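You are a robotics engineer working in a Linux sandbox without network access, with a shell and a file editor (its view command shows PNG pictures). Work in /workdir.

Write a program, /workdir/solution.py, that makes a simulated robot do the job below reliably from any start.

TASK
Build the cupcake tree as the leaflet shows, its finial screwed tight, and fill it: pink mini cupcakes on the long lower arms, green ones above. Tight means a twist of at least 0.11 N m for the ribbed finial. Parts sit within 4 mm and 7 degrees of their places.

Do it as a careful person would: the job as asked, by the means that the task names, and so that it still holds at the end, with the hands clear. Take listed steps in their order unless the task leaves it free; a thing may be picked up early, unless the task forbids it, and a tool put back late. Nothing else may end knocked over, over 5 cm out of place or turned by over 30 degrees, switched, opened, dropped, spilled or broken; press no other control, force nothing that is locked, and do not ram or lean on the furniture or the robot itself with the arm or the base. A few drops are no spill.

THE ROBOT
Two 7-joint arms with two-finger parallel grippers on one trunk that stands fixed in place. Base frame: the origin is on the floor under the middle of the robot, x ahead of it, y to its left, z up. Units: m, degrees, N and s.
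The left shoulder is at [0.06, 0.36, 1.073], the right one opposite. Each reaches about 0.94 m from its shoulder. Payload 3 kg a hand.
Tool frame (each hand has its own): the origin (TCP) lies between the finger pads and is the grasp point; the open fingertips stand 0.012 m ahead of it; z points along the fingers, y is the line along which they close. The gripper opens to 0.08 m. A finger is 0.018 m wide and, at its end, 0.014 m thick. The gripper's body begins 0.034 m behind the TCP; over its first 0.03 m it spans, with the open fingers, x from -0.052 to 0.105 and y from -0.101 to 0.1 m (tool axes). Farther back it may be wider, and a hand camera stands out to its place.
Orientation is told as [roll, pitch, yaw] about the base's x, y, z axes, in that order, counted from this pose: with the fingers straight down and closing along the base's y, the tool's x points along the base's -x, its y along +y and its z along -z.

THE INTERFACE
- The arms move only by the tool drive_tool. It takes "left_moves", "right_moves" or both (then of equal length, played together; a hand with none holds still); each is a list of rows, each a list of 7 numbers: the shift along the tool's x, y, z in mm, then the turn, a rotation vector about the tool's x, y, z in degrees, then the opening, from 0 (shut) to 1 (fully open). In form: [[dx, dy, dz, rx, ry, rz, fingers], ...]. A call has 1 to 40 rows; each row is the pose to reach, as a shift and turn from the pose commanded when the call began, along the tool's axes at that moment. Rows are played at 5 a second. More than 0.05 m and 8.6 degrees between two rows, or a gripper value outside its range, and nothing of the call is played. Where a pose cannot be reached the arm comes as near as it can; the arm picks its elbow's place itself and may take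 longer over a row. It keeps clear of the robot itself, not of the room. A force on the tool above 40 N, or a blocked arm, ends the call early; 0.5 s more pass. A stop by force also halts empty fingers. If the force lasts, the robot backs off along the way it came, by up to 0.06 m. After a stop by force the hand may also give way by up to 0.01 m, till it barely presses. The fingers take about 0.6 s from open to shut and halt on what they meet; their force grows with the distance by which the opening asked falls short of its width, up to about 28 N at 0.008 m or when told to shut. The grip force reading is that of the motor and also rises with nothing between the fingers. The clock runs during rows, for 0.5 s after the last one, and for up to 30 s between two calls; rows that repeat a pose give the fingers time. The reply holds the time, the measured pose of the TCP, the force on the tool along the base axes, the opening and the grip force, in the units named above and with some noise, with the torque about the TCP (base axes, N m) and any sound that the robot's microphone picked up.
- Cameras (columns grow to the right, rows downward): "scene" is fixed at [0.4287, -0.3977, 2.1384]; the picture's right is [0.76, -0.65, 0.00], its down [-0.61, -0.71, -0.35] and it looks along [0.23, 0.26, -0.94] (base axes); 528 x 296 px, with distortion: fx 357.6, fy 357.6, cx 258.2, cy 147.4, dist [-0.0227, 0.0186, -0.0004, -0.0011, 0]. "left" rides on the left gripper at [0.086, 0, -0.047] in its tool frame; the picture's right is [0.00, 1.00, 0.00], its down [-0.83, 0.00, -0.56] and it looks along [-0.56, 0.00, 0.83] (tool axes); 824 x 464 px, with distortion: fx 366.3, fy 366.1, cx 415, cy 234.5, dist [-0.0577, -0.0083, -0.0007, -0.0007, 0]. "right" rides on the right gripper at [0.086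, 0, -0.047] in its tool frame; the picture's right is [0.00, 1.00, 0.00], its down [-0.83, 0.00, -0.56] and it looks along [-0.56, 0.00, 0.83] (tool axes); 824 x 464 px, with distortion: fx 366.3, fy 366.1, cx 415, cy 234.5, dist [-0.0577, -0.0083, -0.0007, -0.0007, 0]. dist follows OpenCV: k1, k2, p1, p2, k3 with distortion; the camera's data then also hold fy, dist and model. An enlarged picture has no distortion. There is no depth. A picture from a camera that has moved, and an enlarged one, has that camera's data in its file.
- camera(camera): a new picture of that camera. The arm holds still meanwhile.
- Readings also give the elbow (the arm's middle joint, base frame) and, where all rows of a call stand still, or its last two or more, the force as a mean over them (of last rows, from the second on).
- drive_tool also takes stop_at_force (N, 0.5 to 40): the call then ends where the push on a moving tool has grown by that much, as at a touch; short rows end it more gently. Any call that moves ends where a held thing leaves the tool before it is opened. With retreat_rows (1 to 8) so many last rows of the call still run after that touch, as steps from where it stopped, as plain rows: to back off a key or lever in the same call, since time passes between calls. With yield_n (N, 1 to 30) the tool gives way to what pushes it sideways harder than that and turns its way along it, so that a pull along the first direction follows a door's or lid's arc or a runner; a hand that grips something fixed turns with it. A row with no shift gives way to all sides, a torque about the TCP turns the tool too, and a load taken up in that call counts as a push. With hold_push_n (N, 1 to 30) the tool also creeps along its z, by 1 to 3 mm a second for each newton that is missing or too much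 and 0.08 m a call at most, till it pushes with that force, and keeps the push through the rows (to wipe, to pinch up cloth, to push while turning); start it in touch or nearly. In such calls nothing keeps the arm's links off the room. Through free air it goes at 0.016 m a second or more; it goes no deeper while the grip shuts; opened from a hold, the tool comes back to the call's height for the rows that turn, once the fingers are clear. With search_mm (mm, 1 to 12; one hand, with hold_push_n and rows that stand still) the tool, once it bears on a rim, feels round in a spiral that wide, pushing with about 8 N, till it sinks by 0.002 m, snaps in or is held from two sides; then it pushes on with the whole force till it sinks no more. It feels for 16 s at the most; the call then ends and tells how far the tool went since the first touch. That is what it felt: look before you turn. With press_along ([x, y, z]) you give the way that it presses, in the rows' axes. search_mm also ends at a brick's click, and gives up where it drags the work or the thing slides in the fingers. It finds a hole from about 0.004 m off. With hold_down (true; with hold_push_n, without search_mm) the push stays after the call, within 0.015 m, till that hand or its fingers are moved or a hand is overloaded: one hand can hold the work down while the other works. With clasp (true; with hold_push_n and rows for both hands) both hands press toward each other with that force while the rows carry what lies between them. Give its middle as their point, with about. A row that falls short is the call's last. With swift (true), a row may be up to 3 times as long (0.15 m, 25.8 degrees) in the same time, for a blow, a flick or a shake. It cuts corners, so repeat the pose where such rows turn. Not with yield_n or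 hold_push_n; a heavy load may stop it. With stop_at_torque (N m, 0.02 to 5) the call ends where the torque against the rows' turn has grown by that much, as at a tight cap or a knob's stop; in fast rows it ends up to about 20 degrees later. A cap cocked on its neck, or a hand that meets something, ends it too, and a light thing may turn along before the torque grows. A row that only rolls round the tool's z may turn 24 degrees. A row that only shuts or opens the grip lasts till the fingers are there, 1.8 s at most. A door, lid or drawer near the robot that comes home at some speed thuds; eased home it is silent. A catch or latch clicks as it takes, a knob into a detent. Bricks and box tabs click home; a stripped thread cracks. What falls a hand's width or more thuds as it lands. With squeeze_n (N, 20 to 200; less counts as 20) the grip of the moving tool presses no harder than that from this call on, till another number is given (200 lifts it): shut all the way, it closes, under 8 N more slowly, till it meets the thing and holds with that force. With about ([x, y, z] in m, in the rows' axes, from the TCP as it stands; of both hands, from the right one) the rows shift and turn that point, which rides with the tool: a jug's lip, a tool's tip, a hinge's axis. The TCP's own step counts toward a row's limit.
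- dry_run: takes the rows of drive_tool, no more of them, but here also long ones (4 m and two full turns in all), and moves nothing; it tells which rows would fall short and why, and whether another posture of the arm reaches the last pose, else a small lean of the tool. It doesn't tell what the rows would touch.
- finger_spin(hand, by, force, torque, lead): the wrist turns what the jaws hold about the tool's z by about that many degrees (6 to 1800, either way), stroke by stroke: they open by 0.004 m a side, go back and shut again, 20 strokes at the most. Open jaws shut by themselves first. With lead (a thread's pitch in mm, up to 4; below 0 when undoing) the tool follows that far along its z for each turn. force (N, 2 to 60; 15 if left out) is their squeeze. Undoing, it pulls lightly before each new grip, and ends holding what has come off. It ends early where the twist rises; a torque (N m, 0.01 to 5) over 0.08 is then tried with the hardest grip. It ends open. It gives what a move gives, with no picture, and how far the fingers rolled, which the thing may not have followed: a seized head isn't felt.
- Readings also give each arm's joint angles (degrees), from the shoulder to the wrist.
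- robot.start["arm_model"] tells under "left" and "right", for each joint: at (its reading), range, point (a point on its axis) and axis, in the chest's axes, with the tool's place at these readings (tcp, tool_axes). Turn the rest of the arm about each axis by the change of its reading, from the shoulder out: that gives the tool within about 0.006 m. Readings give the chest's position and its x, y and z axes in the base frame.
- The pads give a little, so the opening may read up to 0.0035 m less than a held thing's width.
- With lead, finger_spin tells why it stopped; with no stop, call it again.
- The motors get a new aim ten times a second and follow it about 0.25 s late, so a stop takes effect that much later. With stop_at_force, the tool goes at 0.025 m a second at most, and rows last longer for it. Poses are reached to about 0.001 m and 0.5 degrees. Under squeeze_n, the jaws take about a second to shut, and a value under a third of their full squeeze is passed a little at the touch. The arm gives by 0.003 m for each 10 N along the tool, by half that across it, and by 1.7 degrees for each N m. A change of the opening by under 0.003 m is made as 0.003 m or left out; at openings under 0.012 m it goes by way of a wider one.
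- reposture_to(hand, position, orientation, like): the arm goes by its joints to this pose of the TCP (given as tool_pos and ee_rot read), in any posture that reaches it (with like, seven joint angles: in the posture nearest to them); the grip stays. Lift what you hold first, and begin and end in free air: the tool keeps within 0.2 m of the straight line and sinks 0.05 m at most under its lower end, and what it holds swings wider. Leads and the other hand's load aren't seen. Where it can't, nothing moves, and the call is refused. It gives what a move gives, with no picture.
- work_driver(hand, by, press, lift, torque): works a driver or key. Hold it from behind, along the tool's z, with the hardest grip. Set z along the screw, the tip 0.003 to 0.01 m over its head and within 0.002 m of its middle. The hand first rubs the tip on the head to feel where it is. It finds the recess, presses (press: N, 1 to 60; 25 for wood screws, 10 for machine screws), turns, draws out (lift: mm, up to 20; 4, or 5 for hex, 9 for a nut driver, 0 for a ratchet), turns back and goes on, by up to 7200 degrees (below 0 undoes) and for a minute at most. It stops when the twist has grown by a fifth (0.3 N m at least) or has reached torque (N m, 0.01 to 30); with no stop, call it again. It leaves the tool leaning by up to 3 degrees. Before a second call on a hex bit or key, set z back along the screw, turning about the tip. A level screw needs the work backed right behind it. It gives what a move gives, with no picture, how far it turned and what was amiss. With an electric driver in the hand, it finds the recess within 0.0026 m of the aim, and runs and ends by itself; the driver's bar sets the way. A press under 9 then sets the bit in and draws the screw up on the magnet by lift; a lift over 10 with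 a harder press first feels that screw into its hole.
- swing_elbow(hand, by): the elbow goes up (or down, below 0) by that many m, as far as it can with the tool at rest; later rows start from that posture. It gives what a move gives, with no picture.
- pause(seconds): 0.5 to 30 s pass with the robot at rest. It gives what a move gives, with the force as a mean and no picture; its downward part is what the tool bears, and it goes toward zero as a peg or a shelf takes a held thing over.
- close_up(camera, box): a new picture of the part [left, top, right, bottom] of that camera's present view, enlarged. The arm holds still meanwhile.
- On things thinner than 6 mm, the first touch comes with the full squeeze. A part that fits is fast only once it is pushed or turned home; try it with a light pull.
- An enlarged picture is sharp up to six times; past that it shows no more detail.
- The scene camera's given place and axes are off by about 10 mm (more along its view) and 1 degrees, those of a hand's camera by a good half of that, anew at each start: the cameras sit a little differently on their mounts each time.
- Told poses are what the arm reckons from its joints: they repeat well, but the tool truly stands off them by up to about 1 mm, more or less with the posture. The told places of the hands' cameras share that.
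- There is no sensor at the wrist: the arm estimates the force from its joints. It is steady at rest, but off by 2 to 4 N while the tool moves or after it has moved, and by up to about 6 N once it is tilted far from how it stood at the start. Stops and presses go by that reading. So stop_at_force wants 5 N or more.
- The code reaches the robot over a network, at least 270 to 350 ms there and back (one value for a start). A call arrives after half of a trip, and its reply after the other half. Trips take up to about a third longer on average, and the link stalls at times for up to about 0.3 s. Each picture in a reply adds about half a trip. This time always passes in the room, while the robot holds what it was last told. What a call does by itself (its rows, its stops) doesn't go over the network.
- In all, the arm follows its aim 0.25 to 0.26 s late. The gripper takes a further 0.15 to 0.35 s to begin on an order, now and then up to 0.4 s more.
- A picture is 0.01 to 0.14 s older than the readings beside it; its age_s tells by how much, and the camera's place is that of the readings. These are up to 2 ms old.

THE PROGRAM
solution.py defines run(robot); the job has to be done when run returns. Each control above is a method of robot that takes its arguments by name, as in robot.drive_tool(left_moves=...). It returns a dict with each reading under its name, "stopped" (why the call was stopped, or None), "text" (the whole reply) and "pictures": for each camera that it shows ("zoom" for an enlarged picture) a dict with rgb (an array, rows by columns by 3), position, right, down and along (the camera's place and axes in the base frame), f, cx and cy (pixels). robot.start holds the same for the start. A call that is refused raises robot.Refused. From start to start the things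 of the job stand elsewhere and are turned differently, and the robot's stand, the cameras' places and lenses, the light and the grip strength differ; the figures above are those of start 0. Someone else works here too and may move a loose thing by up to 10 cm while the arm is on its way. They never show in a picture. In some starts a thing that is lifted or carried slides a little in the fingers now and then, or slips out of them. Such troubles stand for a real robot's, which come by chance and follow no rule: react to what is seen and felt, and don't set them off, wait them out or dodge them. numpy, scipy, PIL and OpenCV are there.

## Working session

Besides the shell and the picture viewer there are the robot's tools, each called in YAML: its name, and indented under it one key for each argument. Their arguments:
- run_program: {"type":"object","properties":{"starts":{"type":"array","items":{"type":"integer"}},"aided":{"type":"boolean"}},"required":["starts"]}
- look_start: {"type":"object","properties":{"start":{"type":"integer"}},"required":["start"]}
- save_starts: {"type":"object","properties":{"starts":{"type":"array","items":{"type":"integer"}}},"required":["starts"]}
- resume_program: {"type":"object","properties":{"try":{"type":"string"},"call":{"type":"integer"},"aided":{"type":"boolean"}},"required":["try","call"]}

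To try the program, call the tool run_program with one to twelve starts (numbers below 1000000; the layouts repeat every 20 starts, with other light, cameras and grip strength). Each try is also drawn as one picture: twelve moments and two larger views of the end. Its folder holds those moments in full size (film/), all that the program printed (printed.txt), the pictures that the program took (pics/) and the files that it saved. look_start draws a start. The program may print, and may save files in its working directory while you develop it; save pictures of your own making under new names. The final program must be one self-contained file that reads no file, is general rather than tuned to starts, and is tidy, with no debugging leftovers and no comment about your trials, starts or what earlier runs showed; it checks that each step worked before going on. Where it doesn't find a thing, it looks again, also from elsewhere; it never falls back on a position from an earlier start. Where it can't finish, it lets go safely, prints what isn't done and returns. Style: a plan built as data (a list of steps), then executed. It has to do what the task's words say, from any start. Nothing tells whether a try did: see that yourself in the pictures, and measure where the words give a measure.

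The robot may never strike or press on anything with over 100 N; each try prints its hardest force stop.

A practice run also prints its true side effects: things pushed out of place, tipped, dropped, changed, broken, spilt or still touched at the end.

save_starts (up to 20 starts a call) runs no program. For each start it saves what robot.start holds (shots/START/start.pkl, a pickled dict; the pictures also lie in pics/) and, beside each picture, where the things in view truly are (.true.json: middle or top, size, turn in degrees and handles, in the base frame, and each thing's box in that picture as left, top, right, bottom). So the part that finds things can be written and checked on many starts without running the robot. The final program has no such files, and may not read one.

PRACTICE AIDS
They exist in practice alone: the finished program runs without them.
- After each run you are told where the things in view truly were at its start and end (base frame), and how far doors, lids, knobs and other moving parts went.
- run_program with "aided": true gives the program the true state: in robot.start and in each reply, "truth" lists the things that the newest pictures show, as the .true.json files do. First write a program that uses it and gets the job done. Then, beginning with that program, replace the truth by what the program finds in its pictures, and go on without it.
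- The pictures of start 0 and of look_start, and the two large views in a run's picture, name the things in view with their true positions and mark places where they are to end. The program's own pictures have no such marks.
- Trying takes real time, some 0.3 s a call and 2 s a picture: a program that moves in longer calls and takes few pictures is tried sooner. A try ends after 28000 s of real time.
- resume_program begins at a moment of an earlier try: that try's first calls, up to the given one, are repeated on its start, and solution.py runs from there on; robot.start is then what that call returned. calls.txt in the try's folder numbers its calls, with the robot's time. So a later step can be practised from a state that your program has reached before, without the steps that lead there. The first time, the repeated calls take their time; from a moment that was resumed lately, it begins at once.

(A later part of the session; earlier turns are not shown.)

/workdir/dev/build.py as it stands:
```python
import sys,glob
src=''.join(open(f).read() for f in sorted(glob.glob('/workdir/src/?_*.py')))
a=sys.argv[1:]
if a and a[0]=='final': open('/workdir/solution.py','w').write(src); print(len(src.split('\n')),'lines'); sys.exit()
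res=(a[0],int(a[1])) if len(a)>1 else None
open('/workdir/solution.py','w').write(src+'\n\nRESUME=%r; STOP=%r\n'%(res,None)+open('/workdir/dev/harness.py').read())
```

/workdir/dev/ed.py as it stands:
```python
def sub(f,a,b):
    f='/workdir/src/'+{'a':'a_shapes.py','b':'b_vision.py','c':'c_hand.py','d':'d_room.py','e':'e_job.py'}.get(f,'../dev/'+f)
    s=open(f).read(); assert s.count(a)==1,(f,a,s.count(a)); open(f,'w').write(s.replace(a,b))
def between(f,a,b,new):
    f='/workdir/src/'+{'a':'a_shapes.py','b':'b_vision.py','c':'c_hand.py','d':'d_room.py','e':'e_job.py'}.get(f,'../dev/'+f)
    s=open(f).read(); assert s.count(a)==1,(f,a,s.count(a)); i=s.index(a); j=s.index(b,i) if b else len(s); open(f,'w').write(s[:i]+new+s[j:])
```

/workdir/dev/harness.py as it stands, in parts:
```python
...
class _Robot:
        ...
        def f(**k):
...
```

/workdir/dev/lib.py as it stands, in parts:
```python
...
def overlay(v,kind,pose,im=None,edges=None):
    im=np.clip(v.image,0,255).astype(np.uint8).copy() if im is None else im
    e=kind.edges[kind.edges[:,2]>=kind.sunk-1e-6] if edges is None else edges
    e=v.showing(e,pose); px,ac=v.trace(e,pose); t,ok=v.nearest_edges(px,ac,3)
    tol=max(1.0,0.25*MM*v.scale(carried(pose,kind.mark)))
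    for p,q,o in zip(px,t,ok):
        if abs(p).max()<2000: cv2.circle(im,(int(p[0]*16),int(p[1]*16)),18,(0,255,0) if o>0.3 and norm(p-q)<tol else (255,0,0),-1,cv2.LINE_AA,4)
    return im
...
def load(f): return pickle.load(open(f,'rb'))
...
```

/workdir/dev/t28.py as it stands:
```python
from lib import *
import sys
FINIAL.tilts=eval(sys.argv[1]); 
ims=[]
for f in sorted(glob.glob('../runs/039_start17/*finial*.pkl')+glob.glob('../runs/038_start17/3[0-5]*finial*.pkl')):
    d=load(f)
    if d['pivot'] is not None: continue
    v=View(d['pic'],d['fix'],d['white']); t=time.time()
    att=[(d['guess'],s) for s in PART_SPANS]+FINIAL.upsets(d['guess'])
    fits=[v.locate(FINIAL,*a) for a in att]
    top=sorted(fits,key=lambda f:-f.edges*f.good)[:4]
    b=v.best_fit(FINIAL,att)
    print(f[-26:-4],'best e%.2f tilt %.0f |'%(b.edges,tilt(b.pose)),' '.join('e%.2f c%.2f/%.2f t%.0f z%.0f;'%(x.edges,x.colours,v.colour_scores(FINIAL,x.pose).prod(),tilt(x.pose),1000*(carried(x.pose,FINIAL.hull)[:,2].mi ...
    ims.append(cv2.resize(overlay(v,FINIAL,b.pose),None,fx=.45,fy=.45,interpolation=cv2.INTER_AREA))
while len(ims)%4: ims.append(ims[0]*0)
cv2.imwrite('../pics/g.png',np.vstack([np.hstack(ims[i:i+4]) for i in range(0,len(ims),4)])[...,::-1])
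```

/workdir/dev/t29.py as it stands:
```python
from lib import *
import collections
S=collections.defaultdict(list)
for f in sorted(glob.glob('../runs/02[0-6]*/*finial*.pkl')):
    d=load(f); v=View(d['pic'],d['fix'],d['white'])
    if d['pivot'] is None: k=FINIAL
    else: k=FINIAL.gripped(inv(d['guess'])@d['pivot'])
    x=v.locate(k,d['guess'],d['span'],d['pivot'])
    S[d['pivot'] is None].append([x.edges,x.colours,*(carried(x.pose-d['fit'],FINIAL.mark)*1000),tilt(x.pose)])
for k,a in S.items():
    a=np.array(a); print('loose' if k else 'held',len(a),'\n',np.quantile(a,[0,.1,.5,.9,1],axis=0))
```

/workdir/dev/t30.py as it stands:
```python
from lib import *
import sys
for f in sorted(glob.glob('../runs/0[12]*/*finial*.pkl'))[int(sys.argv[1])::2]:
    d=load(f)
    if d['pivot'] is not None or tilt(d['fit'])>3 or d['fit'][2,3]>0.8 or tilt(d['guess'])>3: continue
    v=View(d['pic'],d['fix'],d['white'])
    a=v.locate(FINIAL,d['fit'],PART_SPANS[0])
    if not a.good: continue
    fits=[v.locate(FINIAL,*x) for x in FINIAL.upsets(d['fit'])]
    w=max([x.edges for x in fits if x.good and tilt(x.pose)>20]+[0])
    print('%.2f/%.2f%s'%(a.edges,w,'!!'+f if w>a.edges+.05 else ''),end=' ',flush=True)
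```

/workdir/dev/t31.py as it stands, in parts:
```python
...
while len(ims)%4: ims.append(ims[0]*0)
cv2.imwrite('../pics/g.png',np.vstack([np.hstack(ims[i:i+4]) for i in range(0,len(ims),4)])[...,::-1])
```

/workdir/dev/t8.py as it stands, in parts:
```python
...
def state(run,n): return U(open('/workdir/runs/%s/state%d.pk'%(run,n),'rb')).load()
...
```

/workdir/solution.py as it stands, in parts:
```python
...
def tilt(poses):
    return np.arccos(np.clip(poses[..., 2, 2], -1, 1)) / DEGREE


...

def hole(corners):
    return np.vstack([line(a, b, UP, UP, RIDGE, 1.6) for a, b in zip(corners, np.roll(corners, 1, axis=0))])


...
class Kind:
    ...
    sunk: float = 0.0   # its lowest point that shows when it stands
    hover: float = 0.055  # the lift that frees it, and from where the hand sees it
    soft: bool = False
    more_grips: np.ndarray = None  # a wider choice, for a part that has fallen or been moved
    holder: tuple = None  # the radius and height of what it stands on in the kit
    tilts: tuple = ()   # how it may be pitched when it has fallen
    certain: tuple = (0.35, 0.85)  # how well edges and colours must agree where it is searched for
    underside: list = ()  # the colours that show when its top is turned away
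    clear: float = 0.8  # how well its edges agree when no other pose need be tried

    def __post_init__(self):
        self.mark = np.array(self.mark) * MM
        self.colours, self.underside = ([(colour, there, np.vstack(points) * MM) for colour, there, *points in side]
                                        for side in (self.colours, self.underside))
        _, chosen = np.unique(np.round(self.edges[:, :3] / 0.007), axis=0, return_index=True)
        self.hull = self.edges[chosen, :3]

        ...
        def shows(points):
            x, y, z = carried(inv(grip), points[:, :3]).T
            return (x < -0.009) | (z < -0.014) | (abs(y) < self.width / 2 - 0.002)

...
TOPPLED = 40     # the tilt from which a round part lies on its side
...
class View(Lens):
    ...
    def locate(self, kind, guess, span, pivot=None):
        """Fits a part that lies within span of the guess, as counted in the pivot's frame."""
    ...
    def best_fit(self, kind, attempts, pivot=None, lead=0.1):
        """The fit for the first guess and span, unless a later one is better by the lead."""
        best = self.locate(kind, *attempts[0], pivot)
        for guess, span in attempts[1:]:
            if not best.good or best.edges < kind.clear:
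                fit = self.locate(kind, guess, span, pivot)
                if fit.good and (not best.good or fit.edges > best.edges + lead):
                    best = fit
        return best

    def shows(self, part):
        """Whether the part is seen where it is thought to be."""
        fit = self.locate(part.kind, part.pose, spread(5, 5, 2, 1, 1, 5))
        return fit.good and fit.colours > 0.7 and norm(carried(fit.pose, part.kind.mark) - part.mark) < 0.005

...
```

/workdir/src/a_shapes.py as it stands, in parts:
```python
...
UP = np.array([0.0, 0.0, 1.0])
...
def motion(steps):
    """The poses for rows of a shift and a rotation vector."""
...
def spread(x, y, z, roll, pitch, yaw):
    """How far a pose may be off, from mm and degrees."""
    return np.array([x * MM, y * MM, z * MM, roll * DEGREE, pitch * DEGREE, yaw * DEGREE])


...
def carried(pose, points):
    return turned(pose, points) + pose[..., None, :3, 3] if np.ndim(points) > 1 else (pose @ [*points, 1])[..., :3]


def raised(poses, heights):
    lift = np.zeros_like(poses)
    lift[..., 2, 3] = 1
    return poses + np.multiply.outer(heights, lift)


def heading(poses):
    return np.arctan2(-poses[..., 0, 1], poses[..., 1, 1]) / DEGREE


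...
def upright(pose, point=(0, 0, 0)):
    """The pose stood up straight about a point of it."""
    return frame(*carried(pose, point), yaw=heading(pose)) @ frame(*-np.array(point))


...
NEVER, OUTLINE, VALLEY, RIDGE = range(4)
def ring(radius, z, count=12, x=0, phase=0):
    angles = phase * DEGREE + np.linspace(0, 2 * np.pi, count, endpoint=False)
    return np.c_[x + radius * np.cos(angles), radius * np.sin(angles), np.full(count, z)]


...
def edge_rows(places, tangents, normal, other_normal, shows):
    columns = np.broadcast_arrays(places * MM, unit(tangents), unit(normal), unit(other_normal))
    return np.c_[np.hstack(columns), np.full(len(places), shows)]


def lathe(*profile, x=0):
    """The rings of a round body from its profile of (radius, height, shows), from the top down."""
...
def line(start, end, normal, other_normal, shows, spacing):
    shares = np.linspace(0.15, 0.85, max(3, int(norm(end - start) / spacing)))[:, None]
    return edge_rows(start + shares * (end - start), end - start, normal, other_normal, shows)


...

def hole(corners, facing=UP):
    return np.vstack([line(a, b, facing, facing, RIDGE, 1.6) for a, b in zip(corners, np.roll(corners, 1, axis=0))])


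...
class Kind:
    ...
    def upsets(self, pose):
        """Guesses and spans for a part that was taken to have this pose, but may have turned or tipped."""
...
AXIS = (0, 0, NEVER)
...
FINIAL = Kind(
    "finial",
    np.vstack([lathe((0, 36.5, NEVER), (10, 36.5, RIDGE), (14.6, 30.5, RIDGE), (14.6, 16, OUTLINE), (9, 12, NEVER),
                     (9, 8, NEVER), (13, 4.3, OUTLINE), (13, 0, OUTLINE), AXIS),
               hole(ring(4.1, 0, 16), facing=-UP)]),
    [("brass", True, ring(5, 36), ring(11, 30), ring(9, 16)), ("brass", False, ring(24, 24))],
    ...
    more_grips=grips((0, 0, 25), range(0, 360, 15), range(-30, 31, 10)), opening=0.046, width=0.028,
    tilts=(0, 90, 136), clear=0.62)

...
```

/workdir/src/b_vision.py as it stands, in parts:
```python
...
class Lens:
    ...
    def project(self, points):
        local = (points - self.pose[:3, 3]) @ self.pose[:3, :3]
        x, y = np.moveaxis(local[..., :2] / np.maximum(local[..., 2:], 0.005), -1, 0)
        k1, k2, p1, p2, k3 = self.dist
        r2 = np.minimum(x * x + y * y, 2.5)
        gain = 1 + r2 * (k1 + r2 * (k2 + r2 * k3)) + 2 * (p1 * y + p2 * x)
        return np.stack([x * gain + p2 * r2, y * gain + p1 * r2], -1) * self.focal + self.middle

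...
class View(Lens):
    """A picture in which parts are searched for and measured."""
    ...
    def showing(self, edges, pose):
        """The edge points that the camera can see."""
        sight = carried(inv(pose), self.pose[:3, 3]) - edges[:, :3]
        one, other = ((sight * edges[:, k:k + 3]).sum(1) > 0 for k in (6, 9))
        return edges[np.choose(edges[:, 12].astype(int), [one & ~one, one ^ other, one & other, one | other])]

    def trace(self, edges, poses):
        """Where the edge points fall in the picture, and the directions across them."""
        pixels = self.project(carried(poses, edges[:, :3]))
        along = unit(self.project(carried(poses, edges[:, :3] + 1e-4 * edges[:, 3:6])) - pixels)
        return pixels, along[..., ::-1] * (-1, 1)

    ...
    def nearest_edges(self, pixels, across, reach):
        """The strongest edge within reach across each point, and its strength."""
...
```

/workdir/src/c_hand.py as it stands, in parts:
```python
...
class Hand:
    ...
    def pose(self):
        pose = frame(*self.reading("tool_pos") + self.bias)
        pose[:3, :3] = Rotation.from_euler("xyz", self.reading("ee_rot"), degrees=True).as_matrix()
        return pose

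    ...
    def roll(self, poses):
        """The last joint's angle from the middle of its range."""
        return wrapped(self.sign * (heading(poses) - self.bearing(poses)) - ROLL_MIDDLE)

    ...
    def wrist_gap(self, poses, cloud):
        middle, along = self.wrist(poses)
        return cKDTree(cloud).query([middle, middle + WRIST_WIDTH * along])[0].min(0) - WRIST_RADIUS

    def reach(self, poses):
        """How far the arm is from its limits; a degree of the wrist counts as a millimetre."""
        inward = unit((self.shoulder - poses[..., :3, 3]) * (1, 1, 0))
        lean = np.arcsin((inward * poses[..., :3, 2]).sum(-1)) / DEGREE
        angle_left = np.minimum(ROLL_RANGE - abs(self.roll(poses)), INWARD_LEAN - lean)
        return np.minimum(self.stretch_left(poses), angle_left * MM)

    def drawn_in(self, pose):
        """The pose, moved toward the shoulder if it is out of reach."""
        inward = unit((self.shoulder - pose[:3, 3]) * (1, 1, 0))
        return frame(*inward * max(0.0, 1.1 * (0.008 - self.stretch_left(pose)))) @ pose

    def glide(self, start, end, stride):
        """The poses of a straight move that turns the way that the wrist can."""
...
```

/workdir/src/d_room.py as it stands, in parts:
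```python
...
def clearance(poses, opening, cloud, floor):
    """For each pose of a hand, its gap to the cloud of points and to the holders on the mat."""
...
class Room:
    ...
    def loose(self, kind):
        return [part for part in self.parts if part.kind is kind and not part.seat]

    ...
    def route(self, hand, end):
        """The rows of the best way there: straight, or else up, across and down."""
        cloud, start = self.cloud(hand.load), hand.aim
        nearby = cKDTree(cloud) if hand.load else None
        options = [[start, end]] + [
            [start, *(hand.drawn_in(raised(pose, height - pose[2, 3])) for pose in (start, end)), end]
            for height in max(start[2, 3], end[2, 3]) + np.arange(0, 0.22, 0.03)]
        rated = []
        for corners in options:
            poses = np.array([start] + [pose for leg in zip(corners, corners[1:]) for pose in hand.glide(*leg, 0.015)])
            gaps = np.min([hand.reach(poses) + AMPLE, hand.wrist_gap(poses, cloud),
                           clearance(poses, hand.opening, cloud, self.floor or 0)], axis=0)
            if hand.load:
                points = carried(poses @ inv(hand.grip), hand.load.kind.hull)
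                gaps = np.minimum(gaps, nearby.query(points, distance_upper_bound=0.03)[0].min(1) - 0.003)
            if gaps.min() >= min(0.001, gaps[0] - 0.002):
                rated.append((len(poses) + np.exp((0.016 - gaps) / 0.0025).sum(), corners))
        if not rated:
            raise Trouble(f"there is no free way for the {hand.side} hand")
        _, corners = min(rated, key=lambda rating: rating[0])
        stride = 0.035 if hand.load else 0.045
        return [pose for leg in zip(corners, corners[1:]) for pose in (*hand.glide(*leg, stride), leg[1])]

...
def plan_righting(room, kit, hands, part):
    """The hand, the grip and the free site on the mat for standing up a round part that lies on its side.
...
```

View /workdir/pics/g2.png

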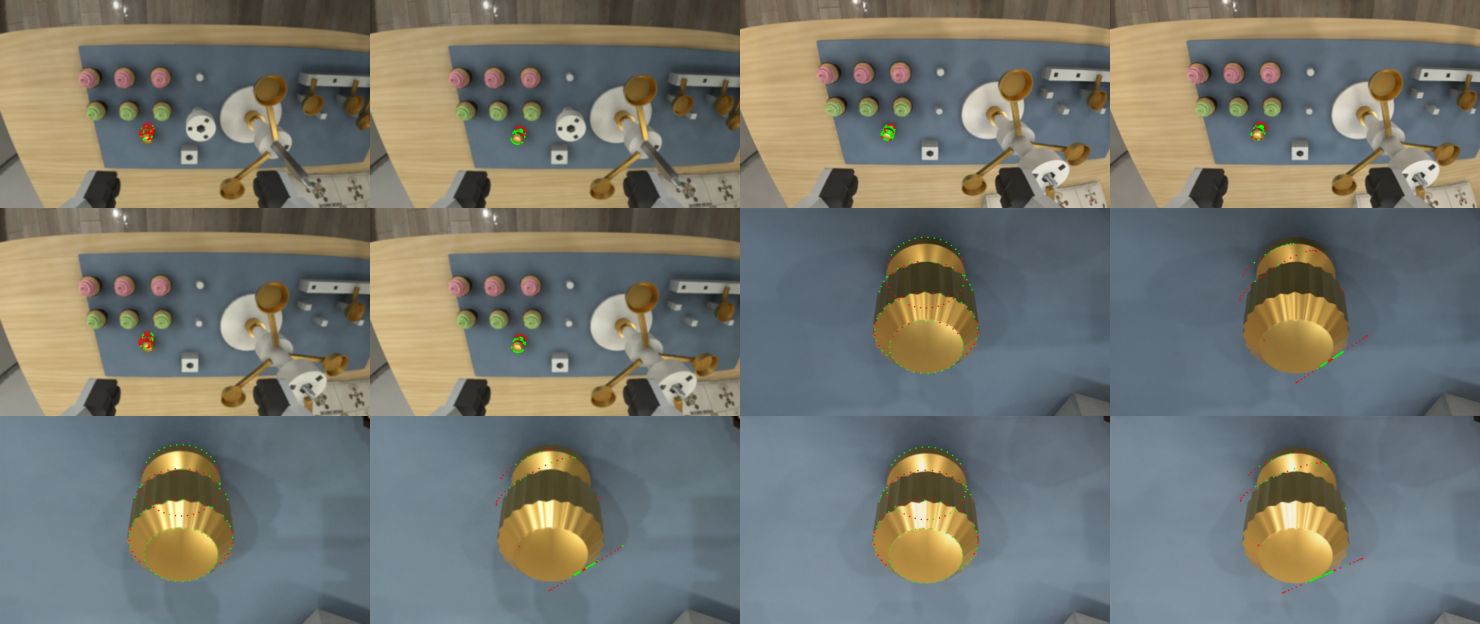

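```bash
cd /workdir/dev; python3 - <<'E'
from ed import *
sub('a','''    np.vstack([lathe((0, 36.5, NEVER), (10, 36.5, RIDGE), (14.6, 30.5, RIDGE), (14.6, 16, OUTLINE), (9, 12, NEVER),
                     (9, 8, NEVER), (13, 4.3, OUTLINE), (13, 0, OUTLINE), AXIS),
               hole(ring(4.1, 0, 16), facing=-UP)]),''','''    lathe((0, 36.5, NEVER), (10, 36.5, RIDGE), (14.6, 30.5, RIDGE), (14.6, 16, OUTLINE), (9, 12, NEVER),
          (9, 8, NEVER), (13, 4.3, OUTLINE), (13, 0, OUTLINE), AXIS),''')
sub('a','''def hole(corners, facing=UP):
    return np.vstack([line(a, b, facing, facing, RIDGE, 1.6) for a, b in zip(corners, np.roll(corners, 1, axis=0))])''','''def hole(corners):
    return np.vstack([line(a, b, UP, UP, RIDGE, 1.6) for a, b in zip(corners, np.roll(corners, 1, axis=0))])''')
sub('a','tilts=(0, 90, 136), clear=0.62','tilts=(0, 90, 136), clear=0.5')
sub('t30.py',"    v=View(","    if d['pic']['f']<500: continue\n    v=View(")
E
python3 t30.py 0 > /tmp/o1 & python3 t30.py 1; wait; cat /tmp/o1
```

```text
0.61/0.58 0.53/0.52 0.58/0.56 0.59/0.54 0.54/0.58 0.58/0.56 0.56/0.61 0.54/0.48 0.63/0.51 0.66/0.52 0.58/0.50 0.59/0.53 0.65/0.53 0.65/0.51 0.54/0.56 0.61/0.55 0.58/0.51 0.60/0.55 0.56/0.50 0.55/0.58 0.59/0.55 0.53/0.61!!../runs/015_start12/221_finial.pkl 0.59/0.53 0.62/0.55 0.51/0.51 0.58/0.59 0.57/0.54 0.63/0.49 0.58/0.53 0.65/0.52 0.49/0.56!!../runs/023_start17/328_finial.pkl 0.48/0.56!!../runs/023_start17/328_finialxx.pkl 0.61/0.56 0.58/0.52 0.58/0.50 0.60/0.51 0.59/0.56 0.60/0.55 0.48/0.50 0.53/0.49 0.54/0.57 0.55/0.57 
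```

```bash
cd /workdir/dev; python3 - <<'E'
from ed import *
sub('a','tilts=(0, 90, 136), clear=0.5','tilts=(0, 90, 136), clear=0.45')
sub('a','clear: float = 0.8  # how well its edges agree when no other pose need be tried','clear: float = 0.8  # how well its edges agree, standing, when no other pose need be tried')
between('b','''        for guess, span in attempts[1:]:
            if not best.good''','''    def shows(self, part)''','''        if best.good and best.edges >= kind.clear and tilt(best.pose) < TOPPLED:
            return best
        for guess, span in attempts[1:]:
            fit = self.locate(kind, guess, span, pivot)
            if fit.good and (not best.good or fit.edges > best.edges + lead):
                best = fit
        return best

''')
E
cd ..; python3 dev/build.py 038_start17 306; cat >> solution.py <<'E'

SETBACKS_IN_A_ROW=3; STOP=7
E
```

```text
(no output)
```

resume_program:
  try: "038_start17"
  call: 306
  aided: true

```text
start 17: the program ran to its end; ended at 752 s after 59 calls; force stops 0; side effects: none; picture: runs/040_start17/film.png
truly, at the start (base frame, m): cupcake tree foot middle [0.795, -0.05, 0.77], turned -60.0 degrees; six-sided post middle [0.855, -0.21, 0.858], turned -90.0 degrees; arm hub middle [0.655, -0.19, 0.79], turned -90.0 degrees; long cup arm middle [0.71, 0.322, 0.778], turned 0.0 degrees; pink mini cupcake middle [0.655, -0.272, 0.774], turned -90.0 degrees; long cup arm middle [0.71, 0.214, 0.778], turned 0.0 degrees; pink mini cupcake middle [0.655, -0.347, 0.774], turned -90.0 degrees; long cup arm middle [0.71, 0.106, 0.778], turned 0.0 degrees; pink mini cupcake middle [0.655, -0.422, 0.774], turned -90.0 degrees; arm hub middle [0.743, -0.19, 0.79], turned -90.0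 degrees; short cup arm middle [0.69, 0.268, 0.778], turned 0.0 degrees; green mini cupcake middle [0.73, -0.272, 0.774], turned -90.0 degrees; short cup arm middle [0.69, 0.16, 0.778], turned 0.0 degrees; green mini cupcake middle [0.73, -0.347, 0.774], turned -90.0 degrees; short cup arm middle [0.69, 0.052, 0.778], turned 0.0 degrees; green mini cupcake middle [0.73, -0.422, 0.774], turned -90.0 degrees
truly, at the end (base frame, m): cupcake tree foot middle [0.751, -0.05, 0.77], turned -45.0 degrees; six-sided post middle [0.751, -0.05, 0.866], turned -105.0 degrees; arm hub middle [0.751, -0.05, 0.836], turned -45.0 degrees; long cup arm middle [0.678, -0.07, 0.873], turned -165.0 degrees; pink mini cupcake middle [0.655, -0.272, 0.774], turned -90.0 degrees; long cup arm middle [0.77, 0.023, 0.873], turned 75.0 degrees; pink mini cupcake middle [0.655, -0.347, 0.774], turned -90.0 degrees; long cup arm middle [0.805, -0.104, 0.873], turned -45.0 degrees; pink mini cupcake middle [0.655, -0.422, 0.774], turned -90.0 degrees; arm hub middle [0.751, -0.05, 0.916], turned -105.0 degrees; short cup arm middle [0.712, -0.011, 0.954], turned 135.0 degrees; green mini cupcake middle [0.73, -0.272, 0.774], turned -90.0 degrees; short cup arm middle [0.737, -0.104, 0.954], turned -105.0 degrees; green mini cupcake middle [0.73, -0.347, 0.774], turned -90.0 degrees; short cup arm middle [0.805, -0.035, 0.954], turned 15.0 degrees; green mini cupcake middle [0.73, -0.422, 0.774], turned -90.0 degrees
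Note stand_up #306 finial [ 837. -371.  762.] tilt 86 heading 107
Note stood #310 [ 840. -382.  755.] tilt 139
Note stand_up #310 finial [ 840. -382.  755.] tilt 139 heading 88
Setback: there is no free way for the right hand
Note stand_up #325 finial [ 839. -381.  758.] tilt 138 heading 88
Setback: there is no free way for the right hand
Note stand_up #348 finial [ 839. -372.  765.] tilt 131 heading 109
Note stood #351 [ 838. -372.  766.] tilt 139
Note stand_up #351 finial [ 838. -372.  766.] tilt 139 heading 102
Setback: there is no free way for the right hand
Not done: finial
calls 365 time 751.4 cpu 40 wall 246
```

```bash
cd /workdir; cat runs/040_start17/log.txt | cut -c1-420
```

```text
== finial call 306 t 0
Note stand_up #306 finial [ 837. -371.  762.] tilt 86 heading 107
  pick right finial [ 843.24 -391.97  760.38] yaw -73 lean 76
  #308 truth new: [('cupcake tree foot', [0.751, -0.05, 0.77], -45.0, 0), ('pink mini cupcake', [0.655, -0.272, 0.774], -90.0, 0), ('pink mini cupcake', [0.655, -0.347, 0.774], -90.0, 0), ('pink mini cupcake', [0.655, -0.422, 0.774], -90.0, 0), ('green mini cupcake', [0.73, -0.272, 0.774], -90.0, 0), ('green mini cupcake', [0.73, -0.347, 0.774], -90.0, 0), ('green mini cupcake', [0.73, -0.422, 0.774], -90.0, 0)]
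  #308 finial e0.81 c1.00 moved [  5.8   0.3 -11.8  13.4  51.6  18.2]  
  #309 finial e0.80 c1.00 moved [ 0.1  0.  -0.  -0.   0.   0. ]  
  holds w 0.0460 f 0.1 J [ 14.  61. -21.  65.  10.  54.  71.]
Note stood #310 [ 840. -382.  755.] tilt 139
== finial call 307 t 616
Note stand_up #310 finial [ 840. -382.  755.] tilt 139 heading 88
  pick right finial [ 842.82 -396.22  771.84] yaw -78 lean 60
  #312 finial e0.77 c1.00 moved [-2.1  1.8 -1.2 -0.1 -0.7 -0. ]  
  #315 feel 8 N False off [-0.1   0.18  2.15] F [-3.2 -0.9  5.6] J7 82 model 77
  holds w 0.0283 f 34.2 J [ 18.  63. -26.  64.   6.  53.  80.]
Setback: there is no free way for the right hand
  #317 holds_load True
  #319 feel 6 N False off [-0.3 -0.6  0.1] F [-1.9 -0.1  2.9] J7 82 model 77
  survey floor 0.7497 17 [('pin', 654, -272, 749, 1), ('pin', 653, -421, 750, -149), ('pin', 654, -349, 749, -125), ('gre', 727, -422, 751, -180), ('gre', 728, -347, 751, -157), ('gre', 731, -274, 749, 2), ('fin', 842, -396, 774, 88)]
== finial call 324 t 654
Note stand_up #325 finial [ 839. -381.  758.] tilt 138 heading 88
  pick right finial [ 841.57 -395.52  774.27] yaw -78 lean 60
  #328 finial e0.75 c1.00 moved [ 0.4 -0.2 -0.2 -0.1 -0.2 -0. ]  
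  #331 feel 8 N False off [0.43 0.41 2.25] F [-3.1 -1.6  5.1] J7 82 model 77
  holds w 0.0283 f 34.0 J [ 17.  63. -25.  64.   5.  54.  81.]
Setback: there is no free way for the right hand
  #333 holds_load True
  #335 feel 6 N False off [0.5 0.2 0.5] F [-0.1 -0.3 -0.2] J7 82 model 77
  survey floor 0.7497 17 [('pin', 654, -272, 749, 1), ('pin', 653, -421, 750, -149), ('pin', 654, -349, 749, -125), ('gre', 727, -422, 751, -180), ('gre', 728, -347, 751, -157), ('gre', 731, -274, 749, 2), ('fin', 832, -368, 749, -74)]
== finial call 340 t 689
  #344 hub e0.70 c0.84 moved [-0.1 -0.2  0.4  0.2  0.1  1.7] err [-0.53  0.29 -0.77] yaw 1.3 (true tilt 0) 
  pick right finial [ 832.19 -368.36  749.49] yaw 46 lean 0
  #346 finial e0.63 c0.97 moved [   7.    -1.9   -6.3 -128.9   73.2   60.8]  
  #347 finial e0.61 c0.97 moved [ 0.  -0.1  0.1  0.  -0.1 -0. ]  
  holds w 0.0460 f 0.0 J [ -2.  58.   2.  63.  -2.  59. -46.]
== finial call 345 t 703
Note stand_up #348 finial [ 839. -372.  765.] tilt 131 heading 109
  pick right finial [ 844.73 -387.11  779.74] yaw -68 lean 72
  #350 finial e0.73 c0.68 moved [-0.2  0.6 -0.8  7.4  7.1  1.8]  
  holds w 0.0460 f 0.0 J [ 27.  63. -35.  72.  10.  46.  71.]
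Note stood #351 [ 838. -372.  766.] tilt 139
== finial call 349 t 718
Note stand_up #351 finial [ 838. -372.  766.] tilt 139 heading 102
  pick right finial [ 841.15 -386.63  782.42] yaw -78 lean 60
  #353 finial e0.65 c0.78 moved [-0.6 -0.1  0.   0.  -0.3 -0. ]  
  #358 feel 8 N False off [ 0.68 -1.3   0.33] F [-1.2  0.3  0.2] J7 79 model 77
  holds w 0.0283 f 34.2 J [ 23.  64. -33.  65.  13.  54.  78.]
Setback: there is no free way for the right hand
  #360 holds_load True
  #362 feel 6 N False off [ 0.6 -1.3  0.2] F [-0.5 -1.3  0.5] J7 79 model 77
Not done: finial
```

```bash
cd /workdir/dev; cat t8.py; cat > t32.py <<'E'
from t8 import *
job=state('040_start17',307); L,R=job.hands; room=job.room
part,=room.loose(FINIAL)
hand,grip,site=plan_righting(room,job.kit,job.hands,part)
hand.load,hand.grip=part,grip; hand.opening=0.0
start=raised(part.pose@grip,.055); end=raised(site@grip,.055)
for p in(start,end): print(p[:3,3],heading(p),tilt(p),hand.roll(p),hand.reach(p[None]))
cloud=room.cloud(part)
for h in (0,.06,.15):
    c=[start,*(hand.drawn_in(raised(p,h)) for p in(start,end)),end]
    poses=np.array([start]+[p for leg in zip(c,c[1:]) for p in hand.glide(*leg,.015)])
    print(h); print((hand.reach(poses)*1e3).round()); print((hand.wrist_gap(poses,cloud)*1e3).round()); print((clearance(poses,0,cloud,room.floor)*1e3).round())
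E
python3 t32.py
```

```text
from lib import *
class R: start=load('../shots/0/start.pkl')
class U(pickle.Unpickler):
    def persistent_load(s,p): return {k.name:k for k in KIT}[p[1]] if p[0]=='kind' else R if p[0]=='robot' else globals()[p[1]]
def state(run,n): return U(open('/workdir/runs/%s/state%d.pk'%(run,n),'rb')).load()
if __name__=='__main__':
  for run,n in(('020_start19',107),('020_start19',149),('020_start13',104)):
    j=state(run,n); step=PLAN[3]; m=next_move(j.room,j.hands,step); h=m.hand; seat=j.room.seats(step)[m.seat][1]
    print(m.margin,h.side,m.part.pose[:3,3],seat[:3,3],heading(seat))
    h.load=m.part; h.grip=m.grip; h.aim=raised(m.part.pose@m.grip,.055); h.opening=0
    end=seat@frame(z=.036)@m.grip; cloud=j.room.cloud(h.load)
    print(h.roll(h.aim),h.roll(end),h.stretch_left(end),h.wrist_gap(end[None],cloud),clearance(end[None],0,cloud,.75))
    for H in(0,.03,.09):
      c=[h.aim,*(h.drawn_in(raised(p,end[2,3]+H-p[2,3])) for p in(h.aim,end)),end]
      P=np.array([p for l in zip(c,c[1:]) for p in h.glide(*l,.015)])
      print(H,h.reach(P).min(),h.wrist_gap(P,cloud).min(),clearance(P,0,cloud,.75).min(),cKDTree(cloud).query(carried(P@inv(h.grip),h.load.kind.hull))[0].min(1)[-12:]*1000)
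[ 0.84 -0.38  0.81] -78.1366393783243 18.62908082457108 121.61290463057628 [0.03]
[ 0.83 -0.44  0.83] 85.4209186116171 50.00000000000001 -46.30954575811663 [0.02]
0
[ 34.  34.  33.  32.  32.  33.  35.  30.  22.  11.   0. -11. -22. -32. -40. -47. -52. -53. -52. -48. -40. -30. -17.  -2.  15.  15.]
[ 55.  55.  67.  80.  92. 104. 116. 127. 137. 145. 151. 155. 156. 154. 149. 141. 130. 118. 103.  88.  72.  59.  51.  48.  52.  52.]
[33. 33. 41. 46. 45. 49. 57. 61. 67. 66. 65. 64. 63. 61. 60. 59. 56. 53. 50. 47. 44. 41. 38. 35. 32. 32.]
0.06
[ 34.  34.  34.  34.  34.  34.  33.  32.  32.  33.  35.  32.  23.  12.   1. -11. -22. -32. -41. -47. -52. -53. -51. -46. -38. -27. -13.   3.  22.  21.  20.  19.  17.
  15.]
[ 55.  57.  59.  63.  68.  74.  87. 100. 114. 127. 139. 151. 162. 171. 177. 181. 182. 180. 175. 166. 155. 141. 124. 106.  87.  69.  53.  41.  38.  39.  41.  44.  47.
  52.]
[ 33.  45.  57.  69.  81.  93.  98. 100. 105. 108. 113. 119. 120. 120. 121. 122. 123. 121. 120. 119. 116. 113. 110. 107. 103.  97.  95.  94.  92.  80.  68.  56.  44.
  32.]
0.15
[ 34.  34.  34.  34.  34.  34.  34.  34.  34.  34.  34.  34.  33.  32.  32.  33.  33.  25.  15.   4.  -8. -19. -31. -41. -50. -56. -60. -61. -59. -53. -44. -32. -16.
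   2.  21.  22.  23.  23.  23.  23.  22.  21.  20.  19.  17.  15.]
[ 55.  57.  60.  65.  71.  79.  87.  96. 105. 116. 126. 137. 149. 161. 173. 186. 198. 210. 220. 229. 235. 239. 240. 238. 233. 225. 213. 199. 182. 163. 143. 123. 103.
  86.  73.  64.  56.  49.  44.  40.  38.  38.  40.  43.  47.  52.]
[ 33.  47.  61.  74.  88. 102. 115. 129. 143. 155. 168. 180. 183. 187. 189. 189. 189. 189. 190. 190. 191. 192. 194. 195. 195. 194. 194. 193. 192. 192. 190. 186. 184.
 183. 182. 168. 155. 141. 127. 114. 100.  86.  73.  59.  46.  32.]
```

```bash
cd /workdir/dev; python3 - <<'E'
from ed import *
sub('d','''        cloud, start = self.cloud(hand.load), hand.aim
        nearby = cKDTree(cloud) if hand.load else None
        options = [[start, end]] + [
            [start, *(hand.drawn_in(raised(pose, height - pose[2, 3])) for pose in (start, end)), end]
''','''        cloud, start = self.cloud(hand.load), hand.aim
        nearby = cKDTree(cloud) if hand.load else None
        bends = [upright(pose) if tilt(pose) > TOPPLED else pose for pose in (start, end)]
        options = [[start, end]] + [
            [start, *(hand.drawn_in(raised(pose, height - pose[2, 3])) for pose in bends), end]
''')
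E
cat > t33.py <<'E'
from lib import *
def shape(p):
    rt,zt,rb,z1,z2,rs,z3=p
    rows=[]
    prof=[(0,zt,NEVER),(rt,zt,RIDGE),(rb,z1,RIDGE),(rb,z2,OUTLINE),(9,12,NEVER),(9,8,NEVER),(rs,z3,OUTLINE),(rs,0,OUTLINE),AXIS]
    for (r0,z0,_),(r,z,s),(r1,zz,_) in zip(prof,prof[1:],prof[2:]):
        out=ring(1,0,60); rows.append(edge_rows(r*out+(0,0,z),np.cross(UP,out),(z0-z)*out+(r-r0)*UP,(z-zz)*out+(r1-r)*UP,s))
    return np.vstack(rows)
groups=[['038_start17/307','038_start17/308','038_start17/311','038_start17/312','039_start17/308','039_start17/312','039_start17/316','039_start17/317','039_start17/319'],['038_start17/333','038_start17/334','038_start17/337'],['038_start17/356'],['038_start17/284']]
G=[]
for g in groups:
    V=[(lambda d:(View(d['pic'],d['fix'],d['white']),d))(load('../runs/%s_finial.pkl'%n)) for n in g]
    v,d=V[0 if len(g)!=3 else 1]
    if len(g)>3: fits=[v.locate(FINIAL,*a) for a in FINIAL.upsets(d['guess'])]; pose=max(fits,key=lambda f:f.edges*f.good).pose
    else: pose=d['fit']
    G.append(([v for v,_ in V],pose))
p=np.array([10,36.5,14.6,30.5,16,13,4.3]); X=np.zeros((len(G),6)); S=spread(3,3,3,3,3,3)
for reach in(14,12,10,8,6,6,4):
    E=shape(p); T=[]
    for k,(V,pose) in enumerate(G):
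        P=pose@motion(X[k]*S)
        for v in V:
            idx=v.showing(np.c_[E,np.arange(len(E))],P)[:,-1].astype(int); px,ac=v.trace(E[idx],P); t,s=v.nearest_edges(px,ac,reach); T.append((k,v,idx,t,ac,s))
    def cost(x):
        E=shape(x[:7]); XX=x[7:].reshape(-1,6); r=[]
        for k,v,idx,t,ac,s in T:
            e=((v.project(carried(G[k][1]@motion(XX[k]*S),E[idx,:3]))-t)*ac).sum(1)/(reach/4); r.append(s*np.sign(e)*np.sqrt(np.log1p(e*e)))
        low=[(carried(G[k][1]@motion(XX[k]*S),E[:,:3])[:,2].min()-.7497)*3000 for k in range(len(G))]
        return np.r_[np.concatenate(r),x[7:],low]
    x=least_squares(cost,np.r_[p,X.ravel()],max_nfev=15).x; p,X=x[:7],x[7:].reshape(-1,6); print(reach,p,[round(float(tilt(g[1]@motion(xx*S))),1) for g,xx in zip(G,X)])
ims=[cv2.resize(overlay(v,FINIAL,g[1]@motion(xx*S),edges=shape(p)),(494,278),interpolation=cv2.INTER_AREA) for g,xx in zip(G,X) for v in g[0]]
ims=[ims[i] for i in(0,2,4,7,9,11,12,13,5)]
cv2.imwrite('../pics/g.png',np.vstack([np.hstack(ims[i:i+3]) for i in range(0,len(ims),3)])[...,::-1])
E
python3 t33.py
```

```text
14 [10.   36.06 14.69 31.04 17.02 12.92  4.18] [136.5, 90.4, 0.4, 0.1]
12 [10.02 36.05 14.73 31.03 17.07 12.94  4.2 ] [136.4, 90.2, 0.1, 0.1]
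10 [10.02 36.04 14.73 31.03 17.07 12.96  4.15] [136.4, 90.1, 0.1, 0.1]
8 [10.02 36.03 14.73 31.02 17.07 12.97  4.14] [136.4, 90.1, 0.1, 0.1]
6 [10.02 36.03 14.74 31.02 17.06 12.98  4.13] [136.4, 90.1, 0.1, 0.1]
6 [10.02 36.03 14.73 31.02 17.05 12.98  4.13] [136.4, 90.1, 0.1, 0.1]
4 [10.02 36.03 14.74 31.02 17.05 12.99  4.14] [136.4, 90.1, 0.1, 0.1]
```

View /workdir/pics/g.png

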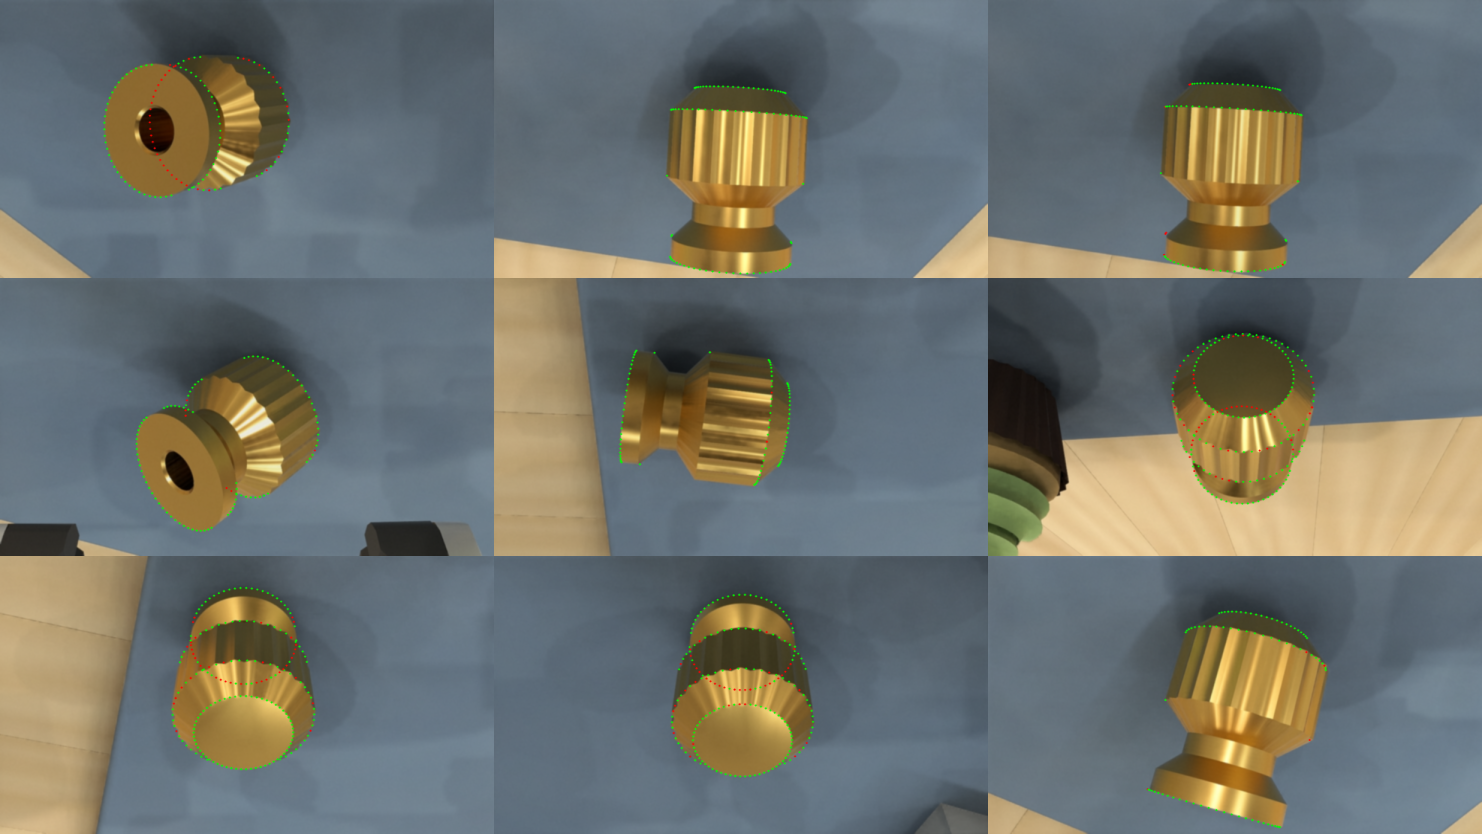

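```bash
cd /workdir/dev; python3 - <<'E'
from ed import *
sub('a','''    lathe((0, 36.5, NEVER), (10, 36.5, RIDGE), (14.6, 30.5, RIDGE), (14.6, 16, OUTLINE), (9, 12, NEVER),
          (9, 8, NEVER), (13, 4.3, OUTLINE), (13, 0, OUTLINE), AXIS),''','''    lathe((0, 36, NEVER), (10, 36, RIDGE), (14.7, 31, RIDGE), (14.7, 17, RIDGE), (8, 12, NEVER), (8, 8, NEVER),
          (13, 4.1, OUTLINE), (13, 0, OUTLINE), AXIS),''')
E
(python3 t30.py 0; python3 t30.py 1; python3 t29.py) > /tmp/o1 & python3 t28.py "(0,90,136)"; wait; cat /tmp/o1
```

```text
038_start17/307_finial best e0.76 tilt 136 | e0.77 c0.97/0.74 t136 z-1; e0.75 c0.97/0.82 t136 z-1; e0.74 c0.97/0.74 t137 z-1; e0.53 c1.00/0.76 t141 z-5;
038_start17/308_finial best e0.74 tilt 136 | e0.74 c1.00/0.76 t136 z-1; e0.70 c1.00/0.76 t136 z-1; e0.50 c0.97/0.82 t142 z-6; e0.44 c0.68/0.24 t130 z-18;
038_start17/311_finial best e0.97 tilt 137 | e0.97 c1.00/0.52 t137 z-1; e0.46 c1.00/0.84 t133 z-9; e0.43 c1.00/0.84 t132 z-11; e0.42 c0.97/0.82 t134 z-14;
038_start17/312_finial best e0.97 tilt 136 | e0.97 c1.00/0.60 t136 z-1; e0.97 c1.00/0.60 t137 z-1; e0.47 c1.00/0.92 t132 z-16; e0.43 c1.00/0.84 t62 z-18;
038_start17/333_finial best e0.88 tilt 90 | e0.88 c1.00/0.60 t90 z-0; e0.41 c1.00/0.84 t141 z-10; e0.41 c0.89/0.39 t129 z7; e0.41 c1.00/0.84 t139 z-2;
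038_start17/334_finial best e0.89 tilt 90 | e0.89 c1.00/0.60 t90 z-0; e0.89 c1.00/0.60 t90 z-0; e0.87 c1.00/0.60 t90 z-0; e0.49 c1.00/0.84 t146 z-16;
038_start17/337_finial best e0.71 tilt 90 | e0.73 c1.00/1.00 t90 z-0; e0.73 c1.00/1.00 t90 z-0; e0.73 c1.00/1.00 t90 z-0; e0.71 c1.00/1.00 t90 z-0;
038_start17/356_finial best e0.76 tilt 0 | e0.75 c1.00/0.84 t0 z-0; e0.75 c1.00/0.84 t0 z-0; e0.75 c1.00/0.84 t0 z-0; e0.75 c1.00/0.84 t0 z-0;
039_start17/308_finial best e0.98 tilt 137 | e0.98 c1.00/0.52 t137 z-1; e0.97 c1.00/0.60 t137 z-1; e0.49 c0.97/0.82 t133 z-12; e0.47 c1.00/0.92 t132 z-16;
039_start17/309_finial best e0.98 tilt 137 | e0.56 c1.00/0.35 t91 z-21; e0.54 c1.00/0.92 t132 z-15; e0.49 c1.00/0.84 t60 z-17; e0.47 c1.00/0.84 t132 z-16;
039_start17/312_finial best e0.68 tilt 133 | e0.69 c1.00/0.52 t134 z-14; e0.69 c1.00/0.52 t133 z-14; e0.53 c0.95/0.26 t101 z-16; e0.49 c1.00/0.92 t142 z-20;
039_start17/313_finial best e0.95 tilt 136 | e0.95 c1.00/0.60 t136 z-1; e0.71 c1.00/0.52 t133 z-14; e0.69 c1.00/0.60 t133 z-14; e0.49 c1.00/0.92 t139 z-20;
039_start17/316_finial best e0.84 tilt 136 | e0.84 c0.92/0.68 t136 z-1; e0.82 c0.97/0.67 t136 z-1; e0.48 c0.95/0.79 t138 z-19; e0.43 c0.95/0.73 t97 z-5;
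039_start17/317_finial best e0.91 tilt 136 | e0.91 c0.92/0.77 t136 z-1; e0.90 c0.95/0.79 t136 z-1; e0.89 c0.95/0.79 t136 z-1; e0.46 c0.73/0.32 t128 z11;
039_start17/319_finial best e0.87 tilt 136 | e0.91 c0.95/0.79 t136 z-1; e0.88 c1.00/0.84 t136 z-1; e0.87 c0.97/0.82 t136 z-1; e0.41 c0.95/0.72 t137 z-13;
039_start17/320_finial best e0.86 tilt 136 | e0.85 c0.97/0.82 t136 z-1; e0.79 c0.97/0.82 t136 z-1; e0.49 c0.87/0.73 t136 z-20; e0.41 c0.95/0.72 t141 z-19;
0.73/0.53 0.73/0.61 0.76/0.50 0.77/0.57 0.73/0.49 0.75/0.55 0.78/0.52 0.80/0.53 0.79/0.55 0.73/0.53 0.75/0.56 0.77/0.49 0.74/0.52 0.74/0.51 0.74/0.51 0.74/0.53 0.75/0.58 0.75/0.56 0.71/0.53 0.71/0.53 0.76/0.58 0.76/0.57 0.73/0.58 0.67/0.53 0.77/0.59 0.76/0.48 0.73/0.55 0.77/0.54 0.76/0.62 0.78/0.48 0.80/0.54 0.79/0.53 0.78/0.54 0.78/0.53 0.74/0.51 0.72/0.54 0.76/0.54 0.73/0.50 0.73/0.50 0.75/0.57 0.71/0.53 0.77/0.54 loose 93 
 [[ 0.    0.03 -7.37 -3.34 -0.92  0.02]
 [ 0.01  0.03 -0.73 -0.63 -0.11  0.04]
 [ 0.73  1.   -0.16 -0.2   0.65  0.12]
 [ 0.79  1.    0.39  0.45  1.14  0.44]
 [ 0.81  1.   11.22  5.87  1.69  0.62]]
held 46 
 [[  0.34   0.83 -11.63  -4.37  -2.69   0.06]
 [  0.39   0.85  -0.95  -1.12  -0.23   0.21]
 [  0.85   0.95  -0.33  -0.31   0.35   0.62]
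 [  0.91   1.     0.17   0.04   1.02  36.01]
 [  0.94   1.     1.67   2.74  11.81  39.39]]
```

```bash
cd /workdir/dev; python3 - <<'E'
from ed import *
sub('a','tilts=(0, 90, 136), clear=0.45','tilts=(0, 90, 136), clear=0.65')
E
cd ..; python3 dev/build.py 038_start17 306; cat >> solution.py <<'E'

SETBACKS_IN_A_ROW=3; STOP=7
E
```

```text
(no output)
```

resume_program:
  try: "038_start17"
  call: 306
  aided: true

```text
start 17: the program ran to its end; ended at 924 s after 63 calls; force stops 0; side effects: none; picture: runs/041_start17/film.png
truly, at the start (base frame, m): cupcake tree foot middle [0.795, -0.05, 0.77], turned -60.0 degrees; six-sided post middle [0.855, -0.21, 0.858], turned -90.0 degrees; arm hub middle [0.655, -0.19, 0.79], turned -90.0 degrees; long cup arm middle [0.71, 0.322, 0.778], turned 0.0 degrees; pink mini cupcake middle [0.655, -0.272, 0.774], turned -90.0 degrees; long cup arm middle [0.71, 0.214, 0.778], turned 0.0 degrees; pink mini cupcake middle [0.655, -0.347, 0.774], turned -90.0 degrees; long cup arm middle [0.71, 0.106, 0.778], turned 0.0 degrees; pink mini cupcake middle [0.655, -0.422, 0.774], turned -90.0 degrees; arm hub middle [0.743, -0.19, 0.79], turned -90.0 degrees; short cup arm middle [0.69, 0.268, 0.778], turned 0.0 degrees; green mini cupcake middle [0.73, -0.272, 0.774], turned -90.0 degrees; short cup arm middle [0.69, 0.16, 0.778], turned 0.0 degrees; green mini cupcake middle [0.73, -0.347, 0.774], turned -90.0 degrees; short cup arm middle [0.69, 0.052, 0.778], turned 0.0 degrees; green mini cupcake middle [0.73, -0.422, 0.774], turned -90.0 degrees
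truly, at the end (base frame, m): cupcake tree foot middle [0.751, -0.05, 0.77], turned -45.0 degrees; six-sided post middle [0.751, -0.05, 0.866], turned -107.0 degrees; arm hub middle [0.751, -0.05, 0.836], turned -47.0 degrees; long cup arm middle [0.677, -0.067, 0.873], turned -167.0 degrees; pink mini cupcake middle [0.655, -0.272, 0.774], turned -90.0 degrees; long cup arm middle [0.773, 0.022, 0.873], turned 73.0 degrees; pink mini cupcake middle [0.655, -0.347, 0.774], turned -90.0 degrees; long cup arm middle [0.802, -0.106, 0.873], turned -47.0 degrees; pink mini cupcake middle [0.655, -0.422, 0.774], turned -90.0 degrees; arm hub middle [0.751, -0.05, 0.916], turned -107.0 degrees; short cup arm middle [0.713, -0.009, 0.954], turned 133.0 degrees; green mini cupcake middle [0.73, -0.272, 0.774], turned -90.0 degrees; short cup arm middle [0.735, -0.104, 0.954], turned -107.0 degrees; green mini cupcake middle [0.73, -0.347, 0.774], turned -90.0 degrees; short cup arm middle [0.805, -0.037, 0.954], turned 13.0 degrees; green mini cupcake middle [0.73, -0.422, 0.774], turned -90.0 degrees
Note stand_up #306 finial [ 837. -371.  762.] tilt 86 heading 107
Note stood #309 [ 837. -372.  766.] tilt 137
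Note stand_up #309 finial [ 837. -372.  766.] tilt 137 heading 104
Setback: the right hand did not get where it should: stopped in row 1 (right hand): the held thing left the tool; the commanded pose is now the measured one
Note stand_up #330 finial [ 833. -386.  765.] tilt 90 heading 98
Note stood #346 [ 803. -423.  772.] tilt 0
calls 369 time 923.8 cpu 34 wall 486
```

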